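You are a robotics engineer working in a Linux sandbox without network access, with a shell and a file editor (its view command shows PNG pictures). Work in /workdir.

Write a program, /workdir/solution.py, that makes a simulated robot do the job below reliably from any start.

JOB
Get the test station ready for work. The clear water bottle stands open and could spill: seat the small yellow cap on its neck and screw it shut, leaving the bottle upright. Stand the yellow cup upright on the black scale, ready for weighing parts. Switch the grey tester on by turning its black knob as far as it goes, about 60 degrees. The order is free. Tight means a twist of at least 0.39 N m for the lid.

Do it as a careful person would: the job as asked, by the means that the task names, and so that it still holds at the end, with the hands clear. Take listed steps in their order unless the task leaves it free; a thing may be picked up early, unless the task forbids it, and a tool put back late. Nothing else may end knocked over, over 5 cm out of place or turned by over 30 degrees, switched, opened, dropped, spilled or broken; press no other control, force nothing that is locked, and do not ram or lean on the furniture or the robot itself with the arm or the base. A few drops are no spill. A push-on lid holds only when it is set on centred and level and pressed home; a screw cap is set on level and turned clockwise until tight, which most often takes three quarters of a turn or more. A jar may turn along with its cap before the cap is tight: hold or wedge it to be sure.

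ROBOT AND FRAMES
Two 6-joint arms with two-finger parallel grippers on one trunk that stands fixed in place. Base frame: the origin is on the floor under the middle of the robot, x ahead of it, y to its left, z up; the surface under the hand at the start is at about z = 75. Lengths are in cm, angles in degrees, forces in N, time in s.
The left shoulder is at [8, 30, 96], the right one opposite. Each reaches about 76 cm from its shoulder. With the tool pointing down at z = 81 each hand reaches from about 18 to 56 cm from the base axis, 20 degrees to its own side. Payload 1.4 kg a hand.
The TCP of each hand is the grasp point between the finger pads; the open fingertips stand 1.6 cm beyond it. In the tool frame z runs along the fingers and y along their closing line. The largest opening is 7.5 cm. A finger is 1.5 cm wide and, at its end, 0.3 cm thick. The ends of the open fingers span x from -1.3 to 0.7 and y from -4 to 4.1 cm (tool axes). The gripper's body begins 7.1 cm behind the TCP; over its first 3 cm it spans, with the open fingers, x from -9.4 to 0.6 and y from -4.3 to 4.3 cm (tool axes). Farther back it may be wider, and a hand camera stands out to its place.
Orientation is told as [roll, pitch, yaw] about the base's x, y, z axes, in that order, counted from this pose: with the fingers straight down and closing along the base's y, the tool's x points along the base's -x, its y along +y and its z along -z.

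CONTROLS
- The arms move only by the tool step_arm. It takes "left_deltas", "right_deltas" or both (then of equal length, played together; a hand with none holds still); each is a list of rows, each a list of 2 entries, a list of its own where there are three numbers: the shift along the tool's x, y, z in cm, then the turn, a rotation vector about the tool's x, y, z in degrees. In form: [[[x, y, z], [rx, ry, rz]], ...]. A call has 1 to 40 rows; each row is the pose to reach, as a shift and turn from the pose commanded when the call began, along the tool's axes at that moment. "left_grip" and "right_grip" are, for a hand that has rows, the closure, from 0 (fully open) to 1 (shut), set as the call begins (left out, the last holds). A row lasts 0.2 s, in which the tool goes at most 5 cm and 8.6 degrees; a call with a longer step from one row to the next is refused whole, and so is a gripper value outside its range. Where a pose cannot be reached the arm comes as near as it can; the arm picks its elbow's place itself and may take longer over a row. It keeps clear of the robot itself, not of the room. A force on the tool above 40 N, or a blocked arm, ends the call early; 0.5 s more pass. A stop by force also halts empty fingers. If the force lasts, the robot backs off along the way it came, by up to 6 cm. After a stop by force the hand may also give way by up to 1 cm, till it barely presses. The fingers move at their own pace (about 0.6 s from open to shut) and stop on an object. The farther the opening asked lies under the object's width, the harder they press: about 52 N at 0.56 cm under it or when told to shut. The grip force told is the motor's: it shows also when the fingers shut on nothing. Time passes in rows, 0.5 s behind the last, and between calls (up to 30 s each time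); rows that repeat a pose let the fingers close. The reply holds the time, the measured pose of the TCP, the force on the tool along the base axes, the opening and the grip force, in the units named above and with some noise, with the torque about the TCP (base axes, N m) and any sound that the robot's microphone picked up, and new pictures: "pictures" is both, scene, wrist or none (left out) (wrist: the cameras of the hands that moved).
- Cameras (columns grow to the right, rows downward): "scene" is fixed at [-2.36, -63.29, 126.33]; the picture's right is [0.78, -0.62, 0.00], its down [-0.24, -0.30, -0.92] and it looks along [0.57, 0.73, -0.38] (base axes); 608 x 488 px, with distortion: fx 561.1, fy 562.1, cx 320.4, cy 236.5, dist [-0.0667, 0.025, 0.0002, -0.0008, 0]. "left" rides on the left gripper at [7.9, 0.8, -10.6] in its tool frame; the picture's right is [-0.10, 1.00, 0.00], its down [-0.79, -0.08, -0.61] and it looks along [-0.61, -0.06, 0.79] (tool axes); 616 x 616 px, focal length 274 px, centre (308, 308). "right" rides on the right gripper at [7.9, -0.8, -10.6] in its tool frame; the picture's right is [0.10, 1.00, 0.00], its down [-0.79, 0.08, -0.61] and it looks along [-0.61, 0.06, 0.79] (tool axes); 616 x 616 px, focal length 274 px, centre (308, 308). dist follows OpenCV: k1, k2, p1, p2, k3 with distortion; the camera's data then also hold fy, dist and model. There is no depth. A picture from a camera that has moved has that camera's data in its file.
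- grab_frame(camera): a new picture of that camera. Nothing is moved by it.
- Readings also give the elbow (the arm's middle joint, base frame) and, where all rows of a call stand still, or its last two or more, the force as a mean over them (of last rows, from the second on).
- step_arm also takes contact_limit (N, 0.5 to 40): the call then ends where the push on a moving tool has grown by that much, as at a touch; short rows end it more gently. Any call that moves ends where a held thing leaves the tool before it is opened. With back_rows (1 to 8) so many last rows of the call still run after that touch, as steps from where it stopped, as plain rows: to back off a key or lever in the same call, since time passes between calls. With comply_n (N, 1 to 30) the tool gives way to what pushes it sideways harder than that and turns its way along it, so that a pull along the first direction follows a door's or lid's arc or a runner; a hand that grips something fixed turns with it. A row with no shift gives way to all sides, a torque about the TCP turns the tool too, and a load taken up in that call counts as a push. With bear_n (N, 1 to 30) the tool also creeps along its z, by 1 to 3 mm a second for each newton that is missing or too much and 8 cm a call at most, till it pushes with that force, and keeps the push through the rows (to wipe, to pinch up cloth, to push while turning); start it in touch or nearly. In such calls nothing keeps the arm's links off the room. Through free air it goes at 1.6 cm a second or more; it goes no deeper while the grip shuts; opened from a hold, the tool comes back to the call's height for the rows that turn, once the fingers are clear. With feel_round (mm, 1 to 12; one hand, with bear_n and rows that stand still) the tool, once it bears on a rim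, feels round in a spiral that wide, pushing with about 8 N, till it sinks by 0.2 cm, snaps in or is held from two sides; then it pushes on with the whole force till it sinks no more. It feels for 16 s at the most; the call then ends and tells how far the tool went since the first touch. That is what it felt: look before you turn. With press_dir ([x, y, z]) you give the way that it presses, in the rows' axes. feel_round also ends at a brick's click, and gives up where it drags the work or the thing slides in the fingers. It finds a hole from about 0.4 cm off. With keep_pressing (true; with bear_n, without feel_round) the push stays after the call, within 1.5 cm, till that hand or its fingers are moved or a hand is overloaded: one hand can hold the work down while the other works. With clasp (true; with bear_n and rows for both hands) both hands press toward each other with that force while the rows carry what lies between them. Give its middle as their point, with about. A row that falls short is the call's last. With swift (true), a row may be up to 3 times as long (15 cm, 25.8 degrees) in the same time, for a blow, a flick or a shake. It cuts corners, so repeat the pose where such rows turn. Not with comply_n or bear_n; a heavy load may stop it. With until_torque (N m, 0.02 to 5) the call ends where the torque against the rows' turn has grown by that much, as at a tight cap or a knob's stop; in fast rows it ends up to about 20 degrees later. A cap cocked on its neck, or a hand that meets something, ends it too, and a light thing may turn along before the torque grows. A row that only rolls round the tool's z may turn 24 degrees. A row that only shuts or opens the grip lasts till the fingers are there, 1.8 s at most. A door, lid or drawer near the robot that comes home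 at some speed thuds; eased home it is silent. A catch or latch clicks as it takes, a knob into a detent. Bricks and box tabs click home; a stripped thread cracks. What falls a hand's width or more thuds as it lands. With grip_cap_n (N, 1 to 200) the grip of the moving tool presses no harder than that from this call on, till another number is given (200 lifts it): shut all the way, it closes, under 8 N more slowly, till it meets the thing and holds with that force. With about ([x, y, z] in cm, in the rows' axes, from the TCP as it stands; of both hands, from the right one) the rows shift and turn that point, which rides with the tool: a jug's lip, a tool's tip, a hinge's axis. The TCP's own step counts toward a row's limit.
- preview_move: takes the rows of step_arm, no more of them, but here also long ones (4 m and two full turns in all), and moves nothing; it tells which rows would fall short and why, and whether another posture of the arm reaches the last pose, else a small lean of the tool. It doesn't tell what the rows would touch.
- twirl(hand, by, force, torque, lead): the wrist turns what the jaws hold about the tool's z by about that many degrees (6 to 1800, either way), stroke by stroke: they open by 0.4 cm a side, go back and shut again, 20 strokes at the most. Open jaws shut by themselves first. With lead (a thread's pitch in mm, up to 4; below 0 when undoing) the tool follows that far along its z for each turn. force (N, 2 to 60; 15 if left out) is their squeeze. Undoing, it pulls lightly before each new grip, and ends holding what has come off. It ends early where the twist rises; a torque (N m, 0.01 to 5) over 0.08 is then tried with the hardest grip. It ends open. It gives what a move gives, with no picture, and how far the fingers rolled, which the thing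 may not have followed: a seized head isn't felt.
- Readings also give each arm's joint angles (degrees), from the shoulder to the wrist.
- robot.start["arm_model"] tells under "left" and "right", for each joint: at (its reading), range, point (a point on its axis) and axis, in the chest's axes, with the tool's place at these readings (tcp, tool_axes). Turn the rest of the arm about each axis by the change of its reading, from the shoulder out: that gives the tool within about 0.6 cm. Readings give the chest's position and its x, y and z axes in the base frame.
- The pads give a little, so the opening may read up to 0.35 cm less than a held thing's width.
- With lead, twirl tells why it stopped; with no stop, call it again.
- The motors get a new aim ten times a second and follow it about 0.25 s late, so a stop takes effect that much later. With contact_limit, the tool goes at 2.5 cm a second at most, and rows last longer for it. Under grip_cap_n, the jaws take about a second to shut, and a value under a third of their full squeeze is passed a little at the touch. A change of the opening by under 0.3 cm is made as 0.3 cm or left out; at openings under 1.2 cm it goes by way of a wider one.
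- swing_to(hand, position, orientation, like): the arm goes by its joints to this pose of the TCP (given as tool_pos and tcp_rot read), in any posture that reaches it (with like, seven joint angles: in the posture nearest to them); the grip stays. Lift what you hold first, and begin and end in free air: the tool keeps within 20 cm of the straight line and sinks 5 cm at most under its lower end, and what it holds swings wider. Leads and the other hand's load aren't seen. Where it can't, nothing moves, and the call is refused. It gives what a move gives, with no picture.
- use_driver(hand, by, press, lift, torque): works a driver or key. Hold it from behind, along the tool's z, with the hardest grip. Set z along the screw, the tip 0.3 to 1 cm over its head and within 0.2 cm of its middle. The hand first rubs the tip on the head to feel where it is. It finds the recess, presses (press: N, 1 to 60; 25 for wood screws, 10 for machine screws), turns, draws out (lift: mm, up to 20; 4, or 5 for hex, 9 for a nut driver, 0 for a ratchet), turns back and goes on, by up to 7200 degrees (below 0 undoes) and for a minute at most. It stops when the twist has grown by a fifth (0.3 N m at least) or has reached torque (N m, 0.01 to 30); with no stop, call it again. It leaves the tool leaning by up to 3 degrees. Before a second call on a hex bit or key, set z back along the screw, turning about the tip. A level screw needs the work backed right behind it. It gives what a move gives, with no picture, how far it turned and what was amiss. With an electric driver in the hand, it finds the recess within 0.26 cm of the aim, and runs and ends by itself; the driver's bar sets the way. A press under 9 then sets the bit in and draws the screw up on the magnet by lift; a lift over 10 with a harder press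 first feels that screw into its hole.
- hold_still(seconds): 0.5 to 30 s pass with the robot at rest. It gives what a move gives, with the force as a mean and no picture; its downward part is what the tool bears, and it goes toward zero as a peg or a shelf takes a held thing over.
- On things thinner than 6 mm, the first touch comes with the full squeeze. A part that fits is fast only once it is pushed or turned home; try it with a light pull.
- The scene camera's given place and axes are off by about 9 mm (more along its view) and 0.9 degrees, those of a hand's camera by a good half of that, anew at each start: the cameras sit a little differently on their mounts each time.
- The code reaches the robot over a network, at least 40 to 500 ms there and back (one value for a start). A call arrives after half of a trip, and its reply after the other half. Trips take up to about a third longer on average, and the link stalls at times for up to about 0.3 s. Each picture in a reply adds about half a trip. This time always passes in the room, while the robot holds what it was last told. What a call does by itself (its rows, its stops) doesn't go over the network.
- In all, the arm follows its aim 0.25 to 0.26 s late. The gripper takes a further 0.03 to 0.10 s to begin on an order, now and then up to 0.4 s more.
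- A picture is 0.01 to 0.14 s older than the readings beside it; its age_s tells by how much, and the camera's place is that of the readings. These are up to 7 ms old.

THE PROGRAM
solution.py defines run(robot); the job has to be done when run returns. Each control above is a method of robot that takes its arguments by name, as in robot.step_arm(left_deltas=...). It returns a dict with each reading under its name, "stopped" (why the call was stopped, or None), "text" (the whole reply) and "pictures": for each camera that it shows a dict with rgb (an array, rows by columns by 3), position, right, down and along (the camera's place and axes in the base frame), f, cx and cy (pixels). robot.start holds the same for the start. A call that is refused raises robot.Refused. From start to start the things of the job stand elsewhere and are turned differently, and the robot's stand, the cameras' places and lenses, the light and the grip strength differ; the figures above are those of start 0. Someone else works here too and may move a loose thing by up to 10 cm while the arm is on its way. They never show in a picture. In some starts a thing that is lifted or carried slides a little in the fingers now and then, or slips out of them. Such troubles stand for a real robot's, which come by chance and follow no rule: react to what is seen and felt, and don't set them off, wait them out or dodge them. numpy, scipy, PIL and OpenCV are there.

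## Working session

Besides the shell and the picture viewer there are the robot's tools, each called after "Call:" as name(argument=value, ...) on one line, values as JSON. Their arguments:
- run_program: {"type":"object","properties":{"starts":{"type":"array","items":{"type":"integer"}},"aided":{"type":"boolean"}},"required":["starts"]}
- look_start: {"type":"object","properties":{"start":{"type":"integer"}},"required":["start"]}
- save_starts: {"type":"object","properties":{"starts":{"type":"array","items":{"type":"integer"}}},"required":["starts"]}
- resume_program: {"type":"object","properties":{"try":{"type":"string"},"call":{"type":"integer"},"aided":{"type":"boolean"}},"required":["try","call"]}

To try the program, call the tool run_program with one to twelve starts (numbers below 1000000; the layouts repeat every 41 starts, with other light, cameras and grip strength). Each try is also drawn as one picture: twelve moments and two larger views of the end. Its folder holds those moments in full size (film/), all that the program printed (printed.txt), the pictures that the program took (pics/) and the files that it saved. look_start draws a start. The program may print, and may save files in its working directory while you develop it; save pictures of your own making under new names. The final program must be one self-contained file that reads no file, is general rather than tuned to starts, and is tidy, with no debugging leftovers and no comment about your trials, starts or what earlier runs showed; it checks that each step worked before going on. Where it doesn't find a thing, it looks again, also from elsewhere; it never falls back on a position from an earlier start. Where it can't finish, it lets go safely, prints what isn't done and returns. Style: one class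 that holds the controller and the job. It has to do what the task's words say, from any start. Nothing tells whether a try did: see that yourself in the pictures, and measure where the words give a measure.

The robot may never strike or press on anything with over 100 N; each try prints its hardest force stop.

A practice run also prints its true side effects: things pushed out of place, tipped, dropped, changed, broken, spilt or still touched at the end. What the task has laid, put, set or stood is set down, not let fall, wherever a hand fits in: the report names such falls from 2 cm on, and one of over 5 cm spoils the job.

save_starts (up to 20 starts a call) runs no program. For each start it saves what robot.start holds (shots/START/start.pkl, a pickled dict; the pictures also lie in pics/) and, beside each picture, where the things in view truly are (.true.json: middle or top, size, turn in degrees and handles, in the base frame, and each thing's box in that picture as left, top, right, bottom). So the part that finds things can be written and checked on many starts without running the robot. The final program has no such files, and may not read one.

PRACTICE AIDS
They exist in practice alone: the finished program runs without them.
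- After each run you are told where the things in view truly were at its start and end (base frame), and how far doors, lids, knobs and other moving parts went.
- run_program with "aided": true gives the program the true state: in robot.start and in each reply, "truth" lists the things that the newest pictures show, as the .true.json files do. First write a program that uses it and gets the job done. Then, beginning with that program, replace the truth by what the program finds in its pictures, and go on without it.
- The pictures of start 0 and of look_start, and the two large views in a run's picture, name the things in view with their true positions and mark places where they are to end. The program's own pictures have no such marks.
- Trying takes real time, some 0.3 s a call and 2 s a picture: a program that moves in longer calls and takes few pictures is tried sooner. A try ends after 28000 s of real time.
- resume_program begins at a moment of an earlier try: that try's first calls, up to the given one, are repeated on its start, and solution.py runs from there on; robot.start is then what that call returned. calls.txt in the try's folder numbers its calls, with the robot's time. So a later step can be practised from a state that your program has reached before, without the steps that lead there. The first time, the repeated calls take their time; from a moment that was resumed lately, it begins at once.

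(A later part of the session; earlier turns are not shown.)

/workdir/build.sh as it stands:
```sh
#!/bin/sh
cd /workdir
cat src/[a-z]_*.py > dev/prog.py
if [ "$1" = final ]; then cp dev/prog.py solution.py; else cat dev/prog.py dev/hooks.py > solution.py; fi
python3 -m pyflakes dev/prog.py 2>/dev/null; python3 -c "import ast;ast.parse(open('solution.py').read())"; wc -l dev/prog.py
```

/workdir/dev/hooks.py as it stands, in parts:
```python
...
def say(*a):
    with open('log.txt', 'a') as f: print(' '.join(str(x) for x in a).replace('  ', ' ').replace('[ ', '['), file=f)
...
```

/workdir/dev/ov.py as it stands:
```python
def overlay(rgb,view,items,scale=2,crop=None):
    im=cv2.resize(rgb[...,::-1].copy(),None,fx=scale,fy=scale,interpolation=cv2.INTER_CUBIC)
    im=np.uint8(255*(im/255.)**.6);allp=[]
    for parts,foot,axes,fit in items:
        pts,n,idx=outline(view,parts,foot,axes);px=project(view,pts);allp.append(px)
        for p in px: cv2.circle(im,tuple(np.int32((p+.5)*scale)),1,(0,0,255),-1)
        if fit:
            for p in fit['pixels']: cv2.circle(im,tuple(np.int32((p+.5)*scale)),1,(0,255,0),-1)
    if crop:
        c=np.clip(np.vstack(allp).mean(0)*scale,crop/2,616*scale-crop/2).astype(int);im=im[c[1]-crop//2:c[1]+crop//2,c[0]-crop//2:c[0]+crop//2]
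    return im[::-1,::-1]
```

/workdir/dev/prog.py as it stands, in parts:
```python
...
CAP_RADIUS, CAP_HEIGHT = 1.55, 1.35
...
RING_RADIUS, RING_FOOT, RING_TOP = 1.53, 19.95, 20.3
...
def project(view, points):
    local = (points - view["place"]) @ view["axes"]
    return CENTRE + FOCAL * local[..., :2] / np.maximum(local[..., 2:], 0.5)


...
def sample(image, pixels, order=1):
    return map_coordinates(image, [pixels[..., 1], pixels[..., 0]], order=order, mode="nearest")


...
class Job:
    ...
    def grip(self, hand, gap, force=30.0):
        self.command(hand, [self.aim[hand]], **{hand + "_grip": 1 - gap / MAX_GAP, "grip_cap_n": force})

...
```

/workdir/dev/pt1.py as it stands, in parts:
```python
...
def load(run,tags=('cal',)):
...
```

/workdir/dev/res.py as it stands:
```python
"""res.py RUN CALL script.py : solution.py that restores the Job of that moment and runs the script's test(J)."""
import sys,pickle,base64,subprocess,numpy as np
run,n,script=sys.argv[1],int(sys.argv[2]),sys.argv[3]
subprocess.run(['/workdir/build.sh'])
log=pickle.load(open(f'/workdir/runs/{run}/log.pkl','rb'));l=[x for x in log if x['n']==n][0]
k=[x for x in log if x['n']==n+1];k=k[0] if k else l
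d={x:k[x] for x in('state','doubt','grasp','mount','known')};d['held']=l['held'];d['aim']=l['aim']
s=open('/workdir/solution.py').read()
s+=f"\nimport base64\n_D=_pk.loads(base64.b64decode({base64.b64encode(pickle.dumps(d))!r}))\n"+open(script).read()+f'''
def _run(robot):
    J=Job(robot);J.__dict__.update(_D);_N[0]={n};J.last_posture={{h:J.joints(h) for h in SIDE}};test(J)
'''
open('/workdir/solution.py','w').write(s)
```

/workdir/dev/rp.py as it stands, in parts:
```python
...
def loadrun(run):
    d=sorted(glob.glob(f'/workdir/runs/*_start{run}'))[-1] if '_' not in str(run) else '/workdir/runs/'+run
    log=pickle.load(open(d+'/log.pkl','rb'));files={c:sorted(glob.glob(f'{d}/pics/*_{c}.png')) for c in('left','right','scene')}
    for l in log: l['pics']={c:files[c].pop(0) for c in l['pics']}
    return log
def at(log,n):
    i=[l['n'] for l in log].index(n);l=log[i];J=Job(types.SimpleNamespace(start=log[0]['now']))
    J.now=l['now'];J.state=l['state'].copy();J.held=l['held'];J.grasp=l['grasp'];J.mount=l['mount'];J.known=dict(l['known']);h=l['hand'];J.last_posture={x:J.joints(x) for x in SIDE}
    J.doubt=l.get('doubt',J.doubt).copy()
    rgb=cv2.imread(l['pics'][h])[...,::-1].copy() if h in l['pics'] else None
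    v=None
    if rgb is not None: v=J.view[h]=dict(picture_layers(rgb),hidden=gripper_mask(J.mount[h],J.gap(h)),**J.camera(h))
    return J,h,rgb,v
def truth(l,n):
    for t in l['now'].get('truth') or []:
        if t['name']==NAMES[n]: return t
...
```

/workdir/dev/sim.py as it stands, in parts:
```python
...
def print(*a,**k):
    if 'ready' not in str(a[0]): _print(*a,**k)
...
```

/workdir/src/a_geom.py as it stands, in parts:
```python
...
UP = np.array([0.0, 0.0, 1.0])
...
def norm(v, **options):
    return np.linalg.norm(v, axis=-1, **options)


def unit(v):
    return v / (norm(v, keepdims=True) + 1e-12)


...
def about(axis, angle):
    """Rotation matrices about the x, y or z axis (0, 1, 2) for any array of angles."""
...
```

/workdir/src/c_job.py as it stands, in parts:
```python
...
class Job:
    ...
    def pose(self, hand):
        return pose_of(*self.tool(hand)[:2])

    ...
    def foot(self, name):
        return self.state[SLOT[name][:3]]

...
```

```bash
cd /workdir; export OMP_NUM_THREADS=1; cat > dev/t6.py <<'E'
exec(open('/workdir/dev/rp.py').read())
import os
def cap_height(view,foot):
    toward=unit((view["place"]-foot)*[1,1,0]);heights=np.arange(19.0,24.0,0.04)
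    front=foot+np.array([about(2,a)@toward for a in(-14,-7,0,7,14)])*CAP_RADIUS
    pixels=project(view,front[:,None]+np.outer(heights,UP))
    y=np.median(sample(view["yellowness"],pixels),0)
    on=heights[y>max(0.25,0.45*y.max())]
    if not len(on): return None,y
    sight=view['place']-foot-22*UP;slope=sight[2]/(norm(sight[:2])+1.45)
    return on[-1]-on[0]+RING_FOOT-CAP_HEIGHT-3.0*max(slope,0),y
ims=[]
for run in sorted(os.listdir('/workdir/runs')):
  if not os.path.exists(f'/workdir/runs/{run}/log.pkl') or run<'018' or run>='024': continue
  try: log=loadrun(run)
  except Exception as e: continue
  for l in log[1:]:
    if l['pics'] and 'neck' in l.get('known',{}) and len(l['state'])==54:
        J,h,rgb,v=at(log,l['n'])
        if norm(J.pose(h)[:3]-J.foot('neck')-22*UP)<3:
            t=truth(l,'cap');H,y=cap_height(v,J.foot('neck'))
            print(run,l['n'],f'p{J.pose(h)[4]:.0f}',t and round(t['centre'][2]-75.68,2),H and round(H,2),''.join(str(int(np.clip(x*7,0,9))) for x in y[::2]))
            p=project(v,J.foot('neck')+21*UP);ims.append(cv2.resize(cv2.getRectSubPix(rgb,(106,106),(float(p[0]),float(p[1]))),(160,160),interpolation=cv2.INTER_CUBIC)[::-1,::-1,::-1])
ims=(ims+[ims[0]*0]*40)[:40]
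cv2.imwrite('/workdir/pics/k.png',np.vstack([np.hstack(ims[i:i+8]) for i in range(0,40,8)]))
E
python dev/t6.py
```

```text
020_start43 87 p42 22.12 22.08 332210000013555421000000000000000000001345555555555554432111111
020_start43 89 p42 22.12 22.16 333210000002455531000000000000000000000135555555555555543211111
020_start43 93 p44 20.72 20.12 000000000001355542000001455555555555543211111111000000000000000
020_start43 95 p44 20.72 20.11 000000000000135554200001344555555555544321111111100000000000000
020_start43 101 p43 20.52 20.16 000000000000245543100024445555555444443211111100000000000000000
020_start43 107 p42 20.52 20.1 000000000000245553100234444544444444432111111100000000000000000
020_start43 113 p42 20.42 19.99 000000000000134554310234455555555444432111112100000000000000000
020_start43 119 p42 20.32 19.98 000000000000135554212444555555554444321111121000000000000000000
020_start43 125 p42 20.42 19.78 000000000000000134554212444555554444443211111210000000000000000
023_start205 88 p50 22.22 22.01 000000000000245553100011100100111000000000024445555555544433100
023_start205 92 p50 22.32 22.06 000000000002455531001011001000100000000000003445555554544443210
023_start205 99 p52 20.52 20.67 000000000003455431000034444444444444331000000000000000000000000
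023_start205 105 p51 20.52 20.64 000000000003455420001344444444444444310000000000000000000000000
023_start205 111 p50 20.42 20.57 000000000002455431002444444444444443200000000000000000000000000
023_start205 119 p50 20.32 20.48 000000000002455431024444444444444443100000000000000000000000000
023_start205 129 p50 20.42 20.26 000000000135554311444555555555544432222221000000000000000000000
023_start221 134 p42 22.32 21.61 000000000013555421000000000000000000000000134555555555555543211
023_start221 136 p42 22.42 21.64 000000000002455532000000000011000000000000002445555555555554321
023_start221 143 p47 21.42 21.18 000000002455553100001110110100000134555545554443211110000000000
023_start231 133 p42 22.32 21.51 101111100135554211000000001100000110001111245555555555555432111
023_start231 135 p41 22.22 21.33 011011111001355542110000010111000011100111345555555555555443211
023_start231 140 p43 20.52 20.66 000001110124555421002445555555555444321111222000000011000000000
023_start231 146 p43 20.52 20.58 000000011013455431012445555555555544321111121000000001000000000
023_start231 152 p43 20.42 20.57 000000001101355542112445555555555544321212222100000000011000000
023_start231 158 p43 20.32 20.45 000000011100245554213445555555555444322221122100000000000100000
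023_start231 167 p43 20.42 19.79 000000000000000000025554345555555556555433332111000000000000000
023_start231 178 p41 20.42 None 000000000000000000000000000000000000000000000000000000000000000
023_start233 82 p42 22.12 22.34 220000000002355531000000000000000000000001344555555555544432111
023_start233 87 p47 22.42 21.74 000000000001355542100000000000000000000000003455555555555543311
023_start233 92 p48 20.62 20.46 000000000135554200002344444444444444310000000000000000000000000
023_start233 98 p43 20.52 20.21 000000000024555320001344444444444444321000000000000000000000000
023_start233 104 p42 20.42 20.12 000000000002455531002344444444444444321111000000000000000000000
023_start233 110 p42 20.42 20.05 000000000002455531013444444444444443211111000000000000000000000
023_start233 120 p42 20.32 20.42 000000000001345553234555555555555544332233322223210000000000000
```

View /workdir/pics/k.png

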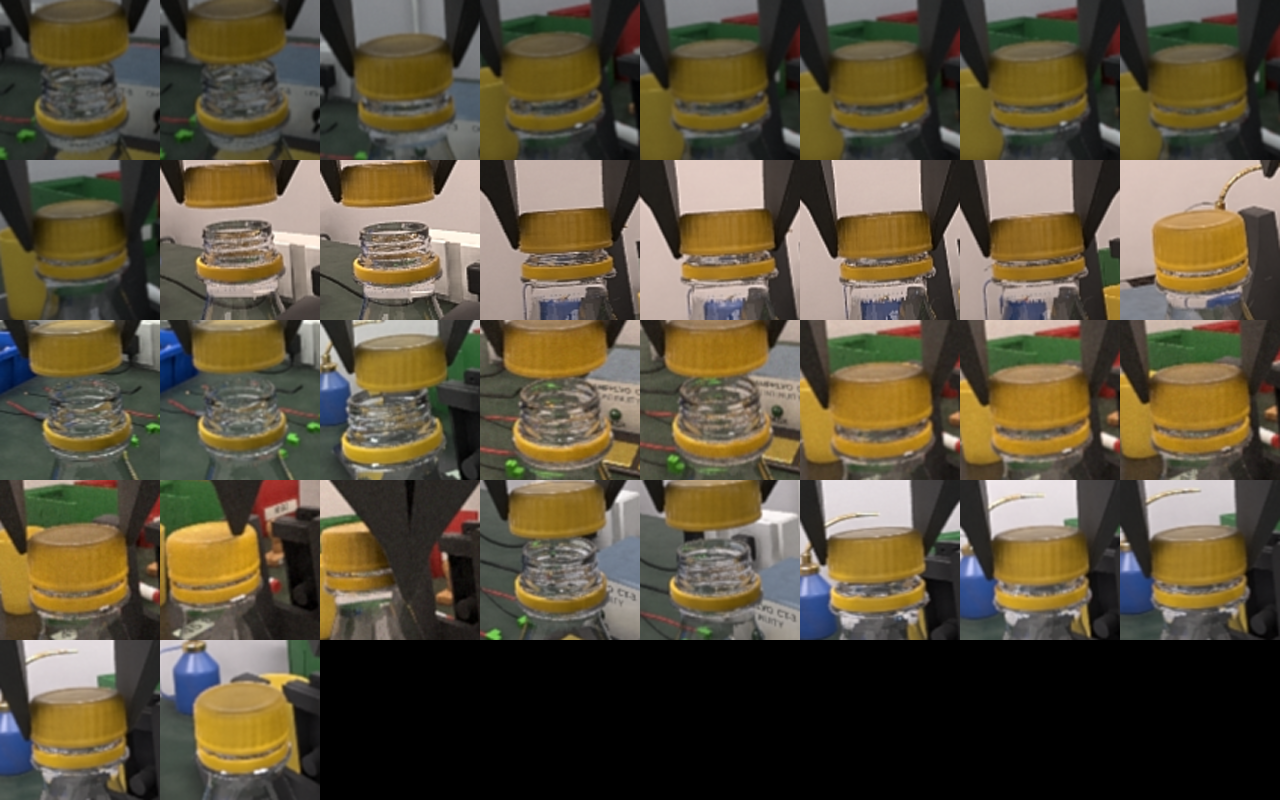

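```bash
cd /workdir; export OMP_NUM_THREADS=1; cat >> src/b_see.py <<'E'


def cap_gap(view, foot):
    """The clear stretch of neck between the bottle's ring and the cap above it; infinite if no cap shows there."""
    step, ring, cap = 0.04, 9, 28
    front = about(2, np.arange(-14.0, 15, 7)) @ unit((view["place"] - foot) * [1, 1, 0]) * CAP_RADIUS
    pixels = project(view, foot + front[:, None] + np.outer(np.arange(19.0, 24.5, step), UP))
    yellow = np.median(sample(view["yellowness"], pixels), 0)
    total = np.r_[0.0, np.cumsum(np.clip(yellow / max(0.25, 0.55 * yellow.max()) - 1, -1, 0.6))]
    low, gap = np.mgrid[:50, :50]
    in_ring, in_cap = total[low + ring] - total[low], total[low + ring + gap + cap] - total[low + ring + gap]
    best = np.unravel_index((in_ring + in_cap - total[low + ring + gap] + total[low + ring]).argmax(), low.shape)
    return gap[best] * step if in_ring[best] > 0 and in_cap[best] > 0.15 * cap else np.inf
E
./build.sh; cat > dev/t6.py <<'E'
exec(open('/workdir/dev/rp.py').read())
import os
for run in sorted(os.listdir('/workdir/runs')):
  if not os.path.exists(f'/workdir/runs/{run}/log.pkl') or run<'018' or run>='025': continue
  try: log=loadrun(run)
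  except Exception as e: continue
  o=[]
  for l in log[1:]:
    if l['pics'] and 'neck' in l.get('known',{}) and len(l['state'])==54:
        J,h,rgb,v=at(log,l['n'])
        if norm(J.pose(h)[:3]-J.foot('neck')-22*UP)<3:
            t=truth(l,'cap');o.append(f"{t and t['centre'][2]-75.68-20.3 or -9:.1f}:{cap_gap(v,J.foot('neck')):.2f}")
  if o: print(run,*o)
E
python dev/t6.py
```

```text
1291 dev/prog.py
020_start43 1.8:1.92 1.8:1.92 0.4:0.56 0.4:0.48 0.2:0.48 0.2:0.36 0.1:0.32 0.0:0.24 0.1:inf
023_start205 1.9:1.96 2.0:1.96 0.2:0.52 0.2:0.40 0.1:0.32 0.0:0.24 0.1:0.24
023_start221 2.0:1.96 2.1:1.96 1.1:1.60
023_start231 2.0:1.96 1.9:1.96 0.2:0.44 0.2:0.36 0.1:0.32 0.0:0.24 0.1:inf 0.1:inf
023_start233 1.8:1.96 2.1:1.96 0.3:0.52 0.2:0.44 0.1:0.36 0.1:0.28 0.0:0.20
024_start205 -20.4:inf -20.4:inf -20.4:inf -20.4:inf -20.4:inf -20.4:inf -20.4:inf -20.4:inf -20.4:inf -20.4:inf -20.4:inf -20.4:inf -20.4:inf -20.4:inf -20.4:inf
```

```bash
cd /workdir; export OMP_NUM_THREADS=1; cat > dev/t7.py <<'E'
exec(open('/workdir/dev/rp.py').read())
for run,n in (('020_start43',125),('020_start43',119),('023_start231',167),('023_start233',110)):
    log=loadrun(run);J,h,rgb,view=at(log,n);foot=J.foot('neck');step=.04
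    front = about(2, np.arange(-14.0, 15, 7)) @ unit((view["place"] - foot) * [1, 1, 0]) * CAP_RADIUS
    pixels = project(view, foot + front[:, None] + np.outer(np.arange(19.0, 24.5, step), UP))
    yellow = np.median(sample(view["yellowness"], pixels), 0);print((yellow*100).astype(int)[15:90],yellow.max())
E
python dev/t7.py
```

```text
[-5 -5 -5 -5 -5 -4 -4 -4 -4 -3 -3 -3 -2  0  7 19 33 47 60 70 75 78 78 76 70 62 52 39 29 26 30 42 55 62 65 67 68 70 72 72 72 72 72 72 72 72 71 71 71 71 70 70 70 69 68 68 67 66 65 61 56 51 43 33 25 20 18 19 21 22 24 25 26
 27 30] 0.78437084
[-3 -3 -2 -1 -1 -1 -1  2  9 21 36 51 63 72 76 78 78 74 69 62 51 38 25 21 26 38 51 60 65 66 67 70 72 72 73 73 72 71 71 72 72 72 72 72 72 72 72 71 71 70 68 67 66 65 64 62 59 55 48 38 29 23 21 20 20 19 19 19 21 23 26 29 28
 19  7] 0.7818051
[ 7  8  8  8  8  8 10  9  8  7  7  7  7  7  7  7  7  7  7  7  8 13 23 35 54 72 75 78 71 75 70 60 53 53 56 60 60 71 76 78 81 82 82 82 84 84 84 84 83 83 83 83 84 84 85 86 86 85 83 82 82 81 76 70 63 56 51 50 48 48 48 46 44
 42 36] 0.86587507
[ 1  1  1  1  2  6 16 31 47 60 70 76 78 78 77 73 66 54 41 26 14 10 15 27 42 54 62 66 67 68 69 70 70 70 69 69 69 69 69 70 70 70 70 70 69 69 69 68 67 66 64 63 62 62 60 56 50 42 30 23 19 18 17 16 15 15 15 14 12  8  4  0  0
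 -1 -1] 0.7833939
```

```bash
cd /workdir; export OMP_NUM_THREADS=1; python - <<'E'
f='src/b_see.py';s=open(f).read();i=s.index("def cap_gap")
s=s[:i]+'''def cap_gap(view, foot):
    """The clear stretch of neck between the bottle's ring and the cap above it; infinite if no cap shows there."""
    step, ring, cap = 0.04, 10, 20
    front = about(2, np.arange(-14.0, 15, 7)) @ unit((view["place"] - foot) * [1, 1, 0]) * CAP_RADIUS
    pixels = project(view, foot + front[:, None] + np.outer(np.arange(19.4, 24.0, step), UP))
    yellow = np.median(sample(view["yellowness"], pixels), 0)
    shown = yellow > max(0.25, 0.6 * np.percentile(yellow, 90))
    solid = np.flatnonzero(np.convolve(shown[shown.argmax() + ring:], np.ones(cap))[cap - 1:] == cap)
    return solid[0] * step if len(solid) and shown.argmax() < 3 * ring else np.inf
'''
open(f,'w').write(s)
E
./build.sh; python dev/t6.py
```

```text
1289 dev/prog.py
020_start43 1.8:1.84 1.8:1.88 0.4:0.52 0.4:0.48 0.2:0.40 0.2:0.32 0.1:0.24 0.0:0.20 0.1:0.20
023_start205 1.9:2.08 2.0:2.20 0.2:0.48 0.2:0.40 0.1:0.28 0.0:0.24 0.1:0.20
023_start221 2.0:2.20 2.1:2.20 1.1:1.64
023_start231 2.0:2.20 1.9:2.04 0.2:0.40 0.2:0.36 0.1:0.28 0.0:0.24 0.1:0.00 0.1:inf
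023_start233 1.8:2.00 2.1:2.16 0.3:0.44 0.2:0.44 0.1:0.32 0.1:0.24 0.0:0.12
024_start205 -20.4:inf -20.4:inf -20.4:inf -20.4:inf -20.4:inf -20.4:inf -20.4:inf -20.4:inf -20.4:inf -20.4:inf -20.4:inf -20.4:inf -20.4:inf -20.4:inf -20.4:inf
```

```bash
cd /workdir; export OMP_NUM_THREADS=1; cat > dev/x1.py <<'E'
def test(J):
    for f in (30,34,38,42,46,50,60,200):
        J.grip('right',0.,f);J.now=J.robot.hold_still(seconds=2.);say('squeeze',f,J.gap('right'),J.now['right_gripper_force'],[l for l in J.now['text'].split('\n') if 'heard' in l])
    J.grip('right',7.5)
E
python dev/res.py 023_start205 67 dev/x1.py; for r in 023_start205 023_start233 020_start43; do grep -A14 "grip l.*5[0-9]\.[0-9]$" runs/$r/log.txt | grep " go l" | tail -9 | sed 's/\[[^]]* \([-0-9.]*\) [-0-9.]* [-0-9.]* *\] miss.*Tz/\1 Tz/' | tr '\n' ';'; echo; done
```

```text
1289 dev/prog.py
114 277s go l 5.1 Tz -0.07 -0.03 gap 4.54 ;116 283s go l -58.8 Tz 0.54 -0.41 gap 3.02 ;117 285s go l -60.7 Tz 0.64 -0.42 gap 3.02 ;118 286s go l 50. Tz 0.7 -0.54 gap 3.02 ;120 289s go l 50. Tz 0.29 -0.38 gap 3.02 ;124 301s go l -56.4 Tz 1.3 -1.05 gap 3.02 ;125 302s go l -56.5 Tz 1.25 -1.04 gap 3.02 ;126 304s go l -54.7 Tz 0.34 -0.43 gap 3.02 ;128 307s go l 50. Tz 0.02 -0.09 gap 5.33 ;
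109 259s go l 42.1 Tz 0.14 -0.07 gap 3.04 ;111 262s go l  Tz 0.01 -0.12 gap 3.04 ;113 266s go l 6.2 Tz -0.06 -0.04 gap 4.54 ;115 273s go l -55.7 Tz 0.92 -0.67 gap 3.04 ;116 274s go l 42. Tz 0.83 -0.58 gap 3.04 ;117 275s go l -54.5 Tz 0.03 -0.17 gap 3.04 ;119 278s go l 42. Tz -0.02 -0.06 gap 5.35 ;121 282s go l 41.7 Tz 0.01 -0.08 gap 5.35 ;122 288s go l 25. Tz 0.08 -0.09 gap 5.35 ;
116 268s go l 41.9 Tz -0.13 0.02 gap 4.54 ;118 273s go l -79.5 Tz 0.41 -0.27 gap 3.02 ;120 276s go l -79.5 Tz 0.06 -0.11 gap 3.02 ;122 280s go l 41.6 Tz -0.08 -0.06 gap 4.54 ;124 285s go l -79.2 Tz 0.92 -0.85 gap 3.05 ;126 288s go l -78.3 Tz 0.45 -0.56 gap 3.05 ;128 291s go l -79.1 Tz 0.02 -0.11 gap 4.54 ;130 295s go l 45.7 Tz 0.07 -0.09 gap 4.54 ;131 301s go l 25.7 Tz 0.0 -0.06 gap 4.54 ;
```

Call:
resume_program(try="023_start205", call=67, aided=false)

```text
start 205: the program ran to its end; ended at 207 s after 17 calls; force stops 0; side effects: none; picture: runs/025_start205/film.png
truly, at the start (base frame, cm): plastic cup middle [36.9, -5.9, 80.0], turned -5.0 degrees; bench scale pan top [62.8, -23.2, 76.8], turned -135.0 degrees; tester power knob middle [74.2, -6.6, 79.0], turned to 0.0 degrees (shut 0.0, open 60.0); water bottle middle [60.7, 9.7, 85.6], turned -34.0 degrees; rubber stamp middle [43.8, -39.6, 78.9], turned -125.0 degrees; batch card middle [33.9, -32.5, 75.1], turned -131.0 degrees; marker pen middle [49.5, -32.5, 75.9], turned -50.0 degrees; test switch lever middle [42.5, -21.2, 75.3], turned to -0.0 degrees (shut 0.0, open 16.0); test switch middle [43.5, -20.2, 75.3], turned -135.0 degrees; sponge middle [38.2, -49.5, 76.6]; ink pad middle [25.3, -42.6, 75.8], turned -135.0 degrees; bench scale middle [61.5, -21.9, 75.9], turned -135.0 degrees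; switch wire middle [54.2, -10.7, 75.1]; lid middle [62.9, 20.5, 75.6], turned -135.0 degrees; switch wire middle [52.9, -9.4, 75.1]; parts bin middle [61.9, -53.4, 81.2], turned -135.0 degrees
truly, at the end (base frame, cm): plastic cup middle [63.3, -23.0, 81.8], turned -48.0 degrees; water bottle middle [60.7, 9.7, 85.6], turned -34.0 degrees; lid middle [62.9, 20.5, 75.6], turned -135.0 degrees; plug block middle [78.1, 12.1, 75.7], turned -136.0 degrees; plug block middle [81.0, 9.9, 75.4], turned -131.0 degrees; switch wire middle [52.9, -9.4, 75.1]; switch wire middle [54.2, -10.7, 75.1]; plug block middle [83.6, 6.6, 75.4], turned -136.0 degrees; black wire middle [83.8, 16.8, 75.3]; red wire middle [85.2, 15.8, 75.3]; plug block middle [86.6, 4.2, 75.4], turned -131.0 degrees; switch wire middle [74.9, 34.4, 75.1]; black wire middle [89.5, 11.1, 75.3]; red wire middle [90.9, 10.1, 75.3]; ferrite core middle [89.9, 21.8, 75.7], turned -132.0 degrees; bench scale middle [61.5, -21.9, 75.9], turned -135.0 degrees
truly, parts that move: tester power knob turns from 0 (shut) to 60 (open) degrees: 0 at the start, 0 to 0 on the way, 0 at the end; test switch lever turns from 0 (shut) to 16 (open) degrees: -0 at the start, -0 to -0 on the way, -0 at the end
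```

```bash
cd /workdir; grep "squeeze\|heard" runs/025_start205/log.txt; python - <<'E'
import pickle
for r,a in(('023_start205',112),('023_start233',112)):
  for l in pickle.load(open(f'/workdir/runs/{r}/log.pkl','rb'))[1:]:
    if a<=l['n']<a+16:
        n=l['now'];T={t['name']:t for t in n.get('truth') or []}
        print(l['n'],n['left_tcp_rot'][2],n['left_torque'][2],n['right_torque'][2],n['left_finger_gap'],n['right_gripper_force'],(n['stopped'] or '')[:70],*[(k,T[k]['yaw']) for k in('lid','water bottle') if k in T and l['pics']])
E
```

```text
squeeze 30 6.08 29.2 []
squeeze 34 6.08 29.0 []
squeeze 38 6.08 29.2 []
squeeze 42 6.01 38.4 []
squeeze 46 6.01 38.4 []
squeeze 50 5.83 51.1 []
squeeze 60 5.83 50.1 []
squeeze 200 5.8 49.6 []
112 -58.6 0.01 0.06 3.06 29.0 
113 -58.2 -0.03 -0.08 4.54 28.7 
114 6.6 -0.07 -0.03 4.54 28.8 
115 6.9 0.01 0.02 3.02 28.9 
116 -56.4 0.54 -0.41 3.02 28.6 
117 -58.4 0.64 -0.42 3.02 29.7 
118 -60.7 0.7 -0.54 3.02 29.0 
119 -60.7 0.68 -0.47 3.02 28.9  ('lid', 41.0) ('water bottle', -35.0)
120 -60.8 0.29 -0.38 3.02 29.7 
121 -60.9 0.05 -0.13 4.54 29.5 
122 7.1 -0.01 -0.08 4.54 29.0 
123 7.0 -0.02 -0.08 3.06 28.8 
124 -52.0 1.3 -1.05 3.02 30.2 
125 -52.1 1.25 -1.04 3.02 29.4 
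126 -51.9 0.34 -0.43 3.02 30.0 
127 -54.2 0.04 -0.1 5.33 29.2 
112 -59.0 0.03 -0.01 4.54 30.1 
113 3.6 -0.06 -0.04 4.54 30.2 
114 3.5 -0.02 -0.01 3.04 30.7 
115 -54.9 0.92 -0.67 3.04 30.8 
116 -54.9 0.83 -0.58 3.04 31.2 
117 -54.3 0.03 -0.17 3.04 30.4 
118 -54.2 -0.01 -0.11 5.35 30.4 
119 -54.4 -0.02 -0.06 5.35 30.2 
120 -54.4 -0.05 -0.14 5.35 30.4  ('lid', -73.0) ('water bottle', -7.0)
121 -54.3 0.01 -0.08 5.35 30.1 
122 13.7 0.08 -0.09 5.35 30.3 
123 13.7 0.02 -0.05 5.35 0.2 
124 13.8 -0.01 -0.03 5.35 0.0 
125 13.8 0.03 -0.06 5.35 0.0  ('lid', -73.0) ('water bottle', -7.0)
126 13.8 0.03 -0.02 5.35 0.1 
127 13.9 -0.01 -0.06 7.5 0.0 
```

```bash
cd /workdir && ls -la . src dev && wc -l src/*.py && cat build.sh
```

```text
.:
total 140
drwxr-xr-x  8 agent agent   4096 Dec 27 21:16 .
drwxr-xr-x 22 root  root    4096 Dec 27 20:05 ..
-rwxr-xr-x  1 agent agent    287 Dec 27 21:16 build.sh
drwxr-xr-x  4 agent agent   4096 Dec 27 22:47 dev
drwxr-xr-x  2 agent agent   4096 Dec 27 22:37 pics
drwxr-xr-x 39 agent agent   4096 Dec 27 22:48 runs
drwxr-xr-x 47 agent agent   4096 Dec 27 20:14 shots
-rw-r--r--  1 agent agent 105158 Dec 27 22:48 solution.py
drwxr-xr-x  3 agent agent   4096 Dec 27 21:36 src
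drwxr-xr-x  3 agent agent   4096 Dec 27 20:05 start0

dev:
total 49520
drwxr-xr-x 4 agent agent     4096 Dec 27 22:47 .
drwxr-xr-x 8 agent agent     4096 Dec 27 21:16 ..
drwxr-xr-x 2 agent agent     4096 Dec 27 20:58 __pycache__
-rw-r--r-- 1 agent agent     5643 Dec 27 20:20 ba.py
-rw-r--r-- 1 agent agent 50327304 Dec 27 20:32 ba2.pkl
-rw-r--r-- 1 agent agent     7147 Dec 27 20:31 ba2.py
-rw-r--r-- 1 agent agent     3823 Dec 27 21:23 ba3.py
-rwxr-xr-x 1 agent agent      246 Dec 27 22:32 brief.sh
-rw-r--r-- 1 agent agent      404 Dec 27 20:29 common.py
-rw-r--r-- 1 agent agent      411 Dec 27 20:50 crop.py
-rw-r--r-- 1 agent agent     2398 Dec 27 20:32 errfit.py
-rw-r--r-- 1 agent agent     2380 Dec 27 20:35 ex.py
-rw-r--r-- 1 agent agent     5062 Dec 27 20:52 exb.py
-rw-r--r-- 1 agent agent     1615 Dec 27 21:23 fric.py
-rw-r--r-- 1 agent agent      944 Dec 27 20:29 gripS.npy
-rw-r--r-- 1 agent agent     4271 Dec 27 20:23 grip_model.py
-rw-r--r-- 1 agent agent     5288 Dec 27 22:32 hooks.py
-rw-r--r-- 1 agent agent     2286 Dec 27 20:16 kin.py
-rw-r--r-- 1 agent agent      805 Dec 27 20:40 lag.py
-rw-r--r-- 1 agent agent      550 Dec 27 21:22 lag2.py
-rw-r--r-- 1 agent agent      930 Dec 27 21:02 lay.py
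-rw-r--r-- 1 agent agent   123973 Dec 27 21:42 layouts.pkl
-rw-r--r-- 1 agent agent      474 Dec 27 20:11 mont.py
drwxr-xr-x 3 agent agent     4096 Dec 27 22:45 old
-rw-r--r-- 1 agent agent      681 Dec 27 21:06 ov.py
-rw-r--r-- 1 agent agent     1106 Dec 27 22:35 plans.py
-rw-r--r-- 1 agent agent    66288 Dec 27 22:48 prog.py
-rw-r--r-- 1 agent agent     1995 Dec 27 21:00 pt1.py
-rw-r--r-- 1 agent agent     1938 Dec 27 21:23 pt2.py
-rw-r--r-- 1 agent agent      825 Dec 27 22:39 res.py
-rw-r--r-- 1 agent agent     3163 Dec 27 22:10 rp.py
-rw-r--r-- 1 agent agent     4801 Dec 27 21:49 sim.py
-rw-r--r-- 1 agent agent     1157 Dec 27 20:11 summ.py
-rw-r--r-- 1 agent agent      583 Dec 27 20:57 survey0.py
-rw-r--r-- 1 agent agent      251 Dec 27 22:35 t1.py
-rw-r--r-- 1 agent agent      665 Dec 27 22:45 t2.py
-rw-r--r-- 1 agent agent      452 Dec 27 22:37 t3.py
-rw-r--r-- 1 agent agent      709 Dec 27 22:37 t4.py
-rw-r--r-- 1 agent agent     1030 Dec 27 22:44 t5.py
-rw-r--r-- 1 agent agent      578 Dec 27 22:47 t6.py
-rw-r--r-- 1 agent agent      521 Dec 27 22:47 t7.py
-rw-r--r-- 1 agent agent      260 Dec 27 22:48 x1.py

src:
total 84
drwxr-xr-x 3 agent agent  4096 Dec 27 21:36 .
drwxr-xr-x 8 agent agent  4096 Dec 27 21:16 ..
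drwxr-xr-x 2 agent agent  4096 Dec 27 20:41 __pycache__
-rw-r--r-- 1 agent agent  7012 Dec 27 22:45 a_geom.py
-rw-r--r-- 1 agent agent 17438 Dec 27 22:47 b_see.py
-rw-r--r-- 1 agent agent 11960 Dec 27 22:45 c_job.py
-rw-r--r-- 1 agent agent 15192 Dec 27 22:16 d_move.py
-rw-r--r-- 1 agent agent 14686 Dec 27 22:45 e_steps.py
  181 src/a_geom.py
  326 src/b_see.py
  231 src/c_job.py
  268 src/d_move.py
  283 src/e_steps.py
 1289 total
#!/bin/sh
cd /workdir
cat src/[a-z]_*.py > dev/prog.py
if [ "$1" = final ]; then cp dev/prog.py solution.py; else cat dev/prog.py dev/hooks.py > solution.py; fi
python3 -m pyflakes dev/prog.py 2>/dev/null; python3 -c "import ast;ast.parse(open('solution.py').read())"; wc -l dev/prog.py
```

```bash
cd /workdir && cat src/a_*.py
```

```text
"""Caps the water bottle, stands the cup on the scale and switches the tester on."""
import itertools

import cv2
import numpy as np
from scipy.ndimage import map_coordinates
from scipy.sparse.csgraph import dijkstra
from scipy.spatial.transform import Rotation

# Lengths are in cm, angles in degrees, forces in N.
SIDE = {"left": 1, "right": -1}
OTHER = {"left": "right", "right": "left"}
TABLE = 75.0
UP = np.array([0.0, 0.0, 1.0])

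# An arm's joints in the order: base yaw, shoulder, elbow, wrist pitch, wrist yaw, roll.
UPPER_ARM, FOREARM, WRIST_LINK = 26.4, np.array([24.5, 0.0, 6.0]), 7.4
TCP_FROM_WRIST = np.array([4.4, 0.0, 16.63])
JOINT_LOW = np.array([-140.0, -80.0, 31.0, -85.0, -85.0, -114.0])
JOINT_HIGH = np.array([140.0, 112.0, 165.0, 85.0, 85.0, 114.0])
TOOL_DOWN = np.diag([-1.0, 1.0, -1.0])
TOOL_ON_WRIST = np.array([[0.0, 0.0, 1.0], [0.0, 1.0, 0.0], [-1.0, 0.0, 0.0]])

# Spheres that fill the hand, as tool x, y, z and radius; a finger's y counts from its pad.
FINGER = np.array(
    [(x, r, z, r) for z, r, xs in (
        (1.25, 0.35, (0.3, -0.6)), (0.1, 0.4, (0.3, -0.8, -1.9)), (-1.5, 0.55, (0.15, -1.8, -3.6)),
        (-3.2, 0.9, (-0.2, -2.7, -5.2)), (-5.3, 1.3, (-0.6, -3.0, -5.5, -8.1))) for x in xs])
HAND_BODY = np.array(
    [(x, y, -8.2, 1.7) for x in (-1.0, -4.4, -7.8) for y in (-2.8, 0.0, 2.8)]
    + [(-4.4, 0.0, z, 3.2) for z in (-11.5, -15.0, -18.0)]
    + [(8.0, 0.8, -10.9, 1.6), (5.0, 0.5, -12.0, 1.1), (2.0, 0.2, -12.5, 1.1)])


def norm(v, **options):
    return np.linalg.norm(v, axis=-1, **options)


def unit(v):
    return v / (norm(v, keepdims=True) + 1e-12)


def wrap(angle):
    return (angle + 180.0) % 360.0 - 180.0


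def bearing(v):
    return np.degrees(np.arctan2(v[..., 1], v[..., 0]))


def about(axis, angle):
    """Rotation matrices about the x, y or z axis (0, 1, 2) for any array of angles."""
    angle = np.radians(angle)
    i, j = (axis + 1) % 3, (axis + 2) % 3
    out = np.zeros(np.shape(angle) + (3, 3))
    out[..., axis, axis] = 1.0
    out[..., i, i] = out[..., j, j] = np.cos(angle)
    out[..., j, i] = np.sin(angle)
    out[..., i, j] = -np.sin(angle)
    return out


def rotation(vector):
    return Rotation.from_rotvec(np.array(vector, float), degrees=True).as_matrix()


def rotvec(matrix):
    return Rotation.from_matrix(matrix).as_rotvec(degrees=True)


def flip(matrix):
    return np.swapaxes(matrix, -1, -2)


def facing(heading, pitch, roll=0.0):
    """The tool leaning by pitch from straight down toward heading, rolled about its own z."""
    return about(2, heading) @ about(1, -np.asarray(pitch, float)) @ TOOL_DOWN @ about(2, roll)


def axes_of(poses):
    """A pose is the TCP's x, y, z with the tool's heading, pitch and roll."""
    return facing(poses[..., 3], poses[..., 4], poses[..., 5])


def pose_of(tcp, axes):
    heading, pitch = bearing(axes[:, 2]), np.degrees(np.arccos(np.clip(-axes[2, 2], -1, 1)))
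    return np.r_[tcp, heading, pitch, bearing(facing(heading, pitch).T @ axes[:, 0])]


def posed(point, angles, tool_point=(0.0, 0.0, 0.0)):
    """The poses with these headings, pitches and rolls that put a point of the tool on a point in the room."""
    angles = np.asarray(angles, float)
    axes = facing(angles[..., 0], angles[..., 1], angles[..., 2])
    tcp = point - (axes @ np.asarray(tool_point)[..., None])[..., 0]
    return np.concatenate([tcp, np.broadcast_to(angles, tcp.shape)], -1)


def shifted(poses, shift):
    shift = np.asarray(shift, float)
    return poses + np.concatenate([shift, np.zeros_like(shift)], -1)


def placed(grasp, foot, heading):
    """The poses with these headings in which a hand has this grasp of a round thing standing at foot."""
    heading = np.asarray(heading, float)
    tcp = foot + about(2, heading) @ grasp[:3]
    return np.concatenate([tcp, np.broadcast_to(grasp[3:] + heading[..., None] * [1, 0, 0], tcp.shape)], -1)


def grasp_of(pose, foot):
    """A grasp is the hand's pose as seen from the thing's foot, with the heading taken out."""
    return np.r_[(pose[:3] - foot) @ about(2, pose[3]), 0.0, pose[4:]]


def change(start, goal):
    step = goal - start
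    return np.concatenate([step[..., :3], wrap(step[..., 3:])], -1)


def span(step):
    """The length of a change of pose, with four degrees for a centimetre."""
    return norm(step * [1, 1, 1, 0.25, 0.25, 0.25])


def arm_base(hand):
    return np.array([6.0, 30.0 * SIDE[hand], 96.0])


def forward(hand, q):
    """The TCP, the tool's axes and the points of the arm for any array of joint angles."""
    frame = about(2, q[..., 0])
    shoulder = arm_base(hand) + 2.0 * frame[..., 0]
    frame = frame @ about(1, q[..., 1])
    elbow = shoulder + UPPER_ARM * frame[..., 2]
    frame = frame @ about(1, q[..., 2] - 90.0)
    knuckle = elbow + frame @ FOREARM
    frame = frame @ about(1, q[..., 3])
    wrist = knuckle + WRIST_LINK * frame[..., 0]
    axes = frame @ about(2, q[..., 4]) @ about(0, q[..., 5]) @ TOOL_ON_WRIST
    return wrist + axes @ TCP_FROM_WRIST, axes, (shoulder, elbow, knuckle, wrist, wrist + 4.5 * frame[..., 2])


def inverse(hand, tcp, axes):
    """Joint angles for any array of poses; beyond the arm's length the elbow comes out too straight."""
    wrist = tcp - axes @ TCP_FROM_WRIST - arm_base(hand)
    yaw = bearing(wrist)
    local = about(2, -yaw) @ axes @ TOOL_ON_WRIST.T
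    dip = np.arctan2(-local[..., 2, 0], local[..., 0, 0])
    out = norm(wrist[..., :2]) - 2.0 - WRIST_LINK * np.cos(dip)
    rise = wrist[..., 2] + WRIST_LINK * np.sin(dip)
    fore = norm(FOREARM)
    cos_bend = np.clip((out ** 2 + rise ** 2 - UPPER_ARM ** 2 - fore ** 2) / (2 * UPPER_ARM * fore), -1, 1)
    bend = np.arccos(cos_bend)
    shoulder = np.degrees(np.arctan2(out, rise) - np.arctan2(fore * np.sin(bend), UPPER_ARM + fore * cos_bend))
    elbow = np.degrees(bend + np.arctan2(FOREARM[2], FOREARM[0]))
    return np.stack([yaw, shoulder, elbow, wrap(np.degrees(dip) - shoulder - elbow + 90.0),
                     np.degrees(np.arcsin(np.clip(local[..., 1, 0], -1, 1))),
                     np.degrees(np.arctan2(-local[..., 1, 2], local[..., 1, 1]))], -1)


def joint_slack(q):
    return np.minimum(q - JOINT_LOW, JOINT_HIGH - q).min(-1)


def dead_band(q):
    """How far each joint trails its aim; the shoulder's friction grows with the arm's reach."""
    tcp, _, (shoulder, elbow, _, wrist, _) = forward("left", q)
    load = norm((elbow + 1.5 * wrist + 0.5 * tcp - 3 * shoulder)[:2]) / 150
    return np.array([0.18, max(0.45, 1.5 * load - 0.2), 0.5, 0.3, 0.32, 0.29])


def box_distance(points, origin, heading, low, high):
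    local = (points - origin) @ about(2, heading)
    beyond = np.maximum(np.array(low) - local, local - np.array(high))
    return norm(np.maximum(beyond, 0)) + np.minimum(beyond.max(-1), 0)


def post_distance(points, foot, radius, height):
    beyond = np.stack([norm(points[..., :2] - foot[:2]) - radius, points[..., 2] - foot[2] - height], -1)
    return norm(np.maximum(beyond, 0)) + np.minimum(beyond.max(-1), 0)
```

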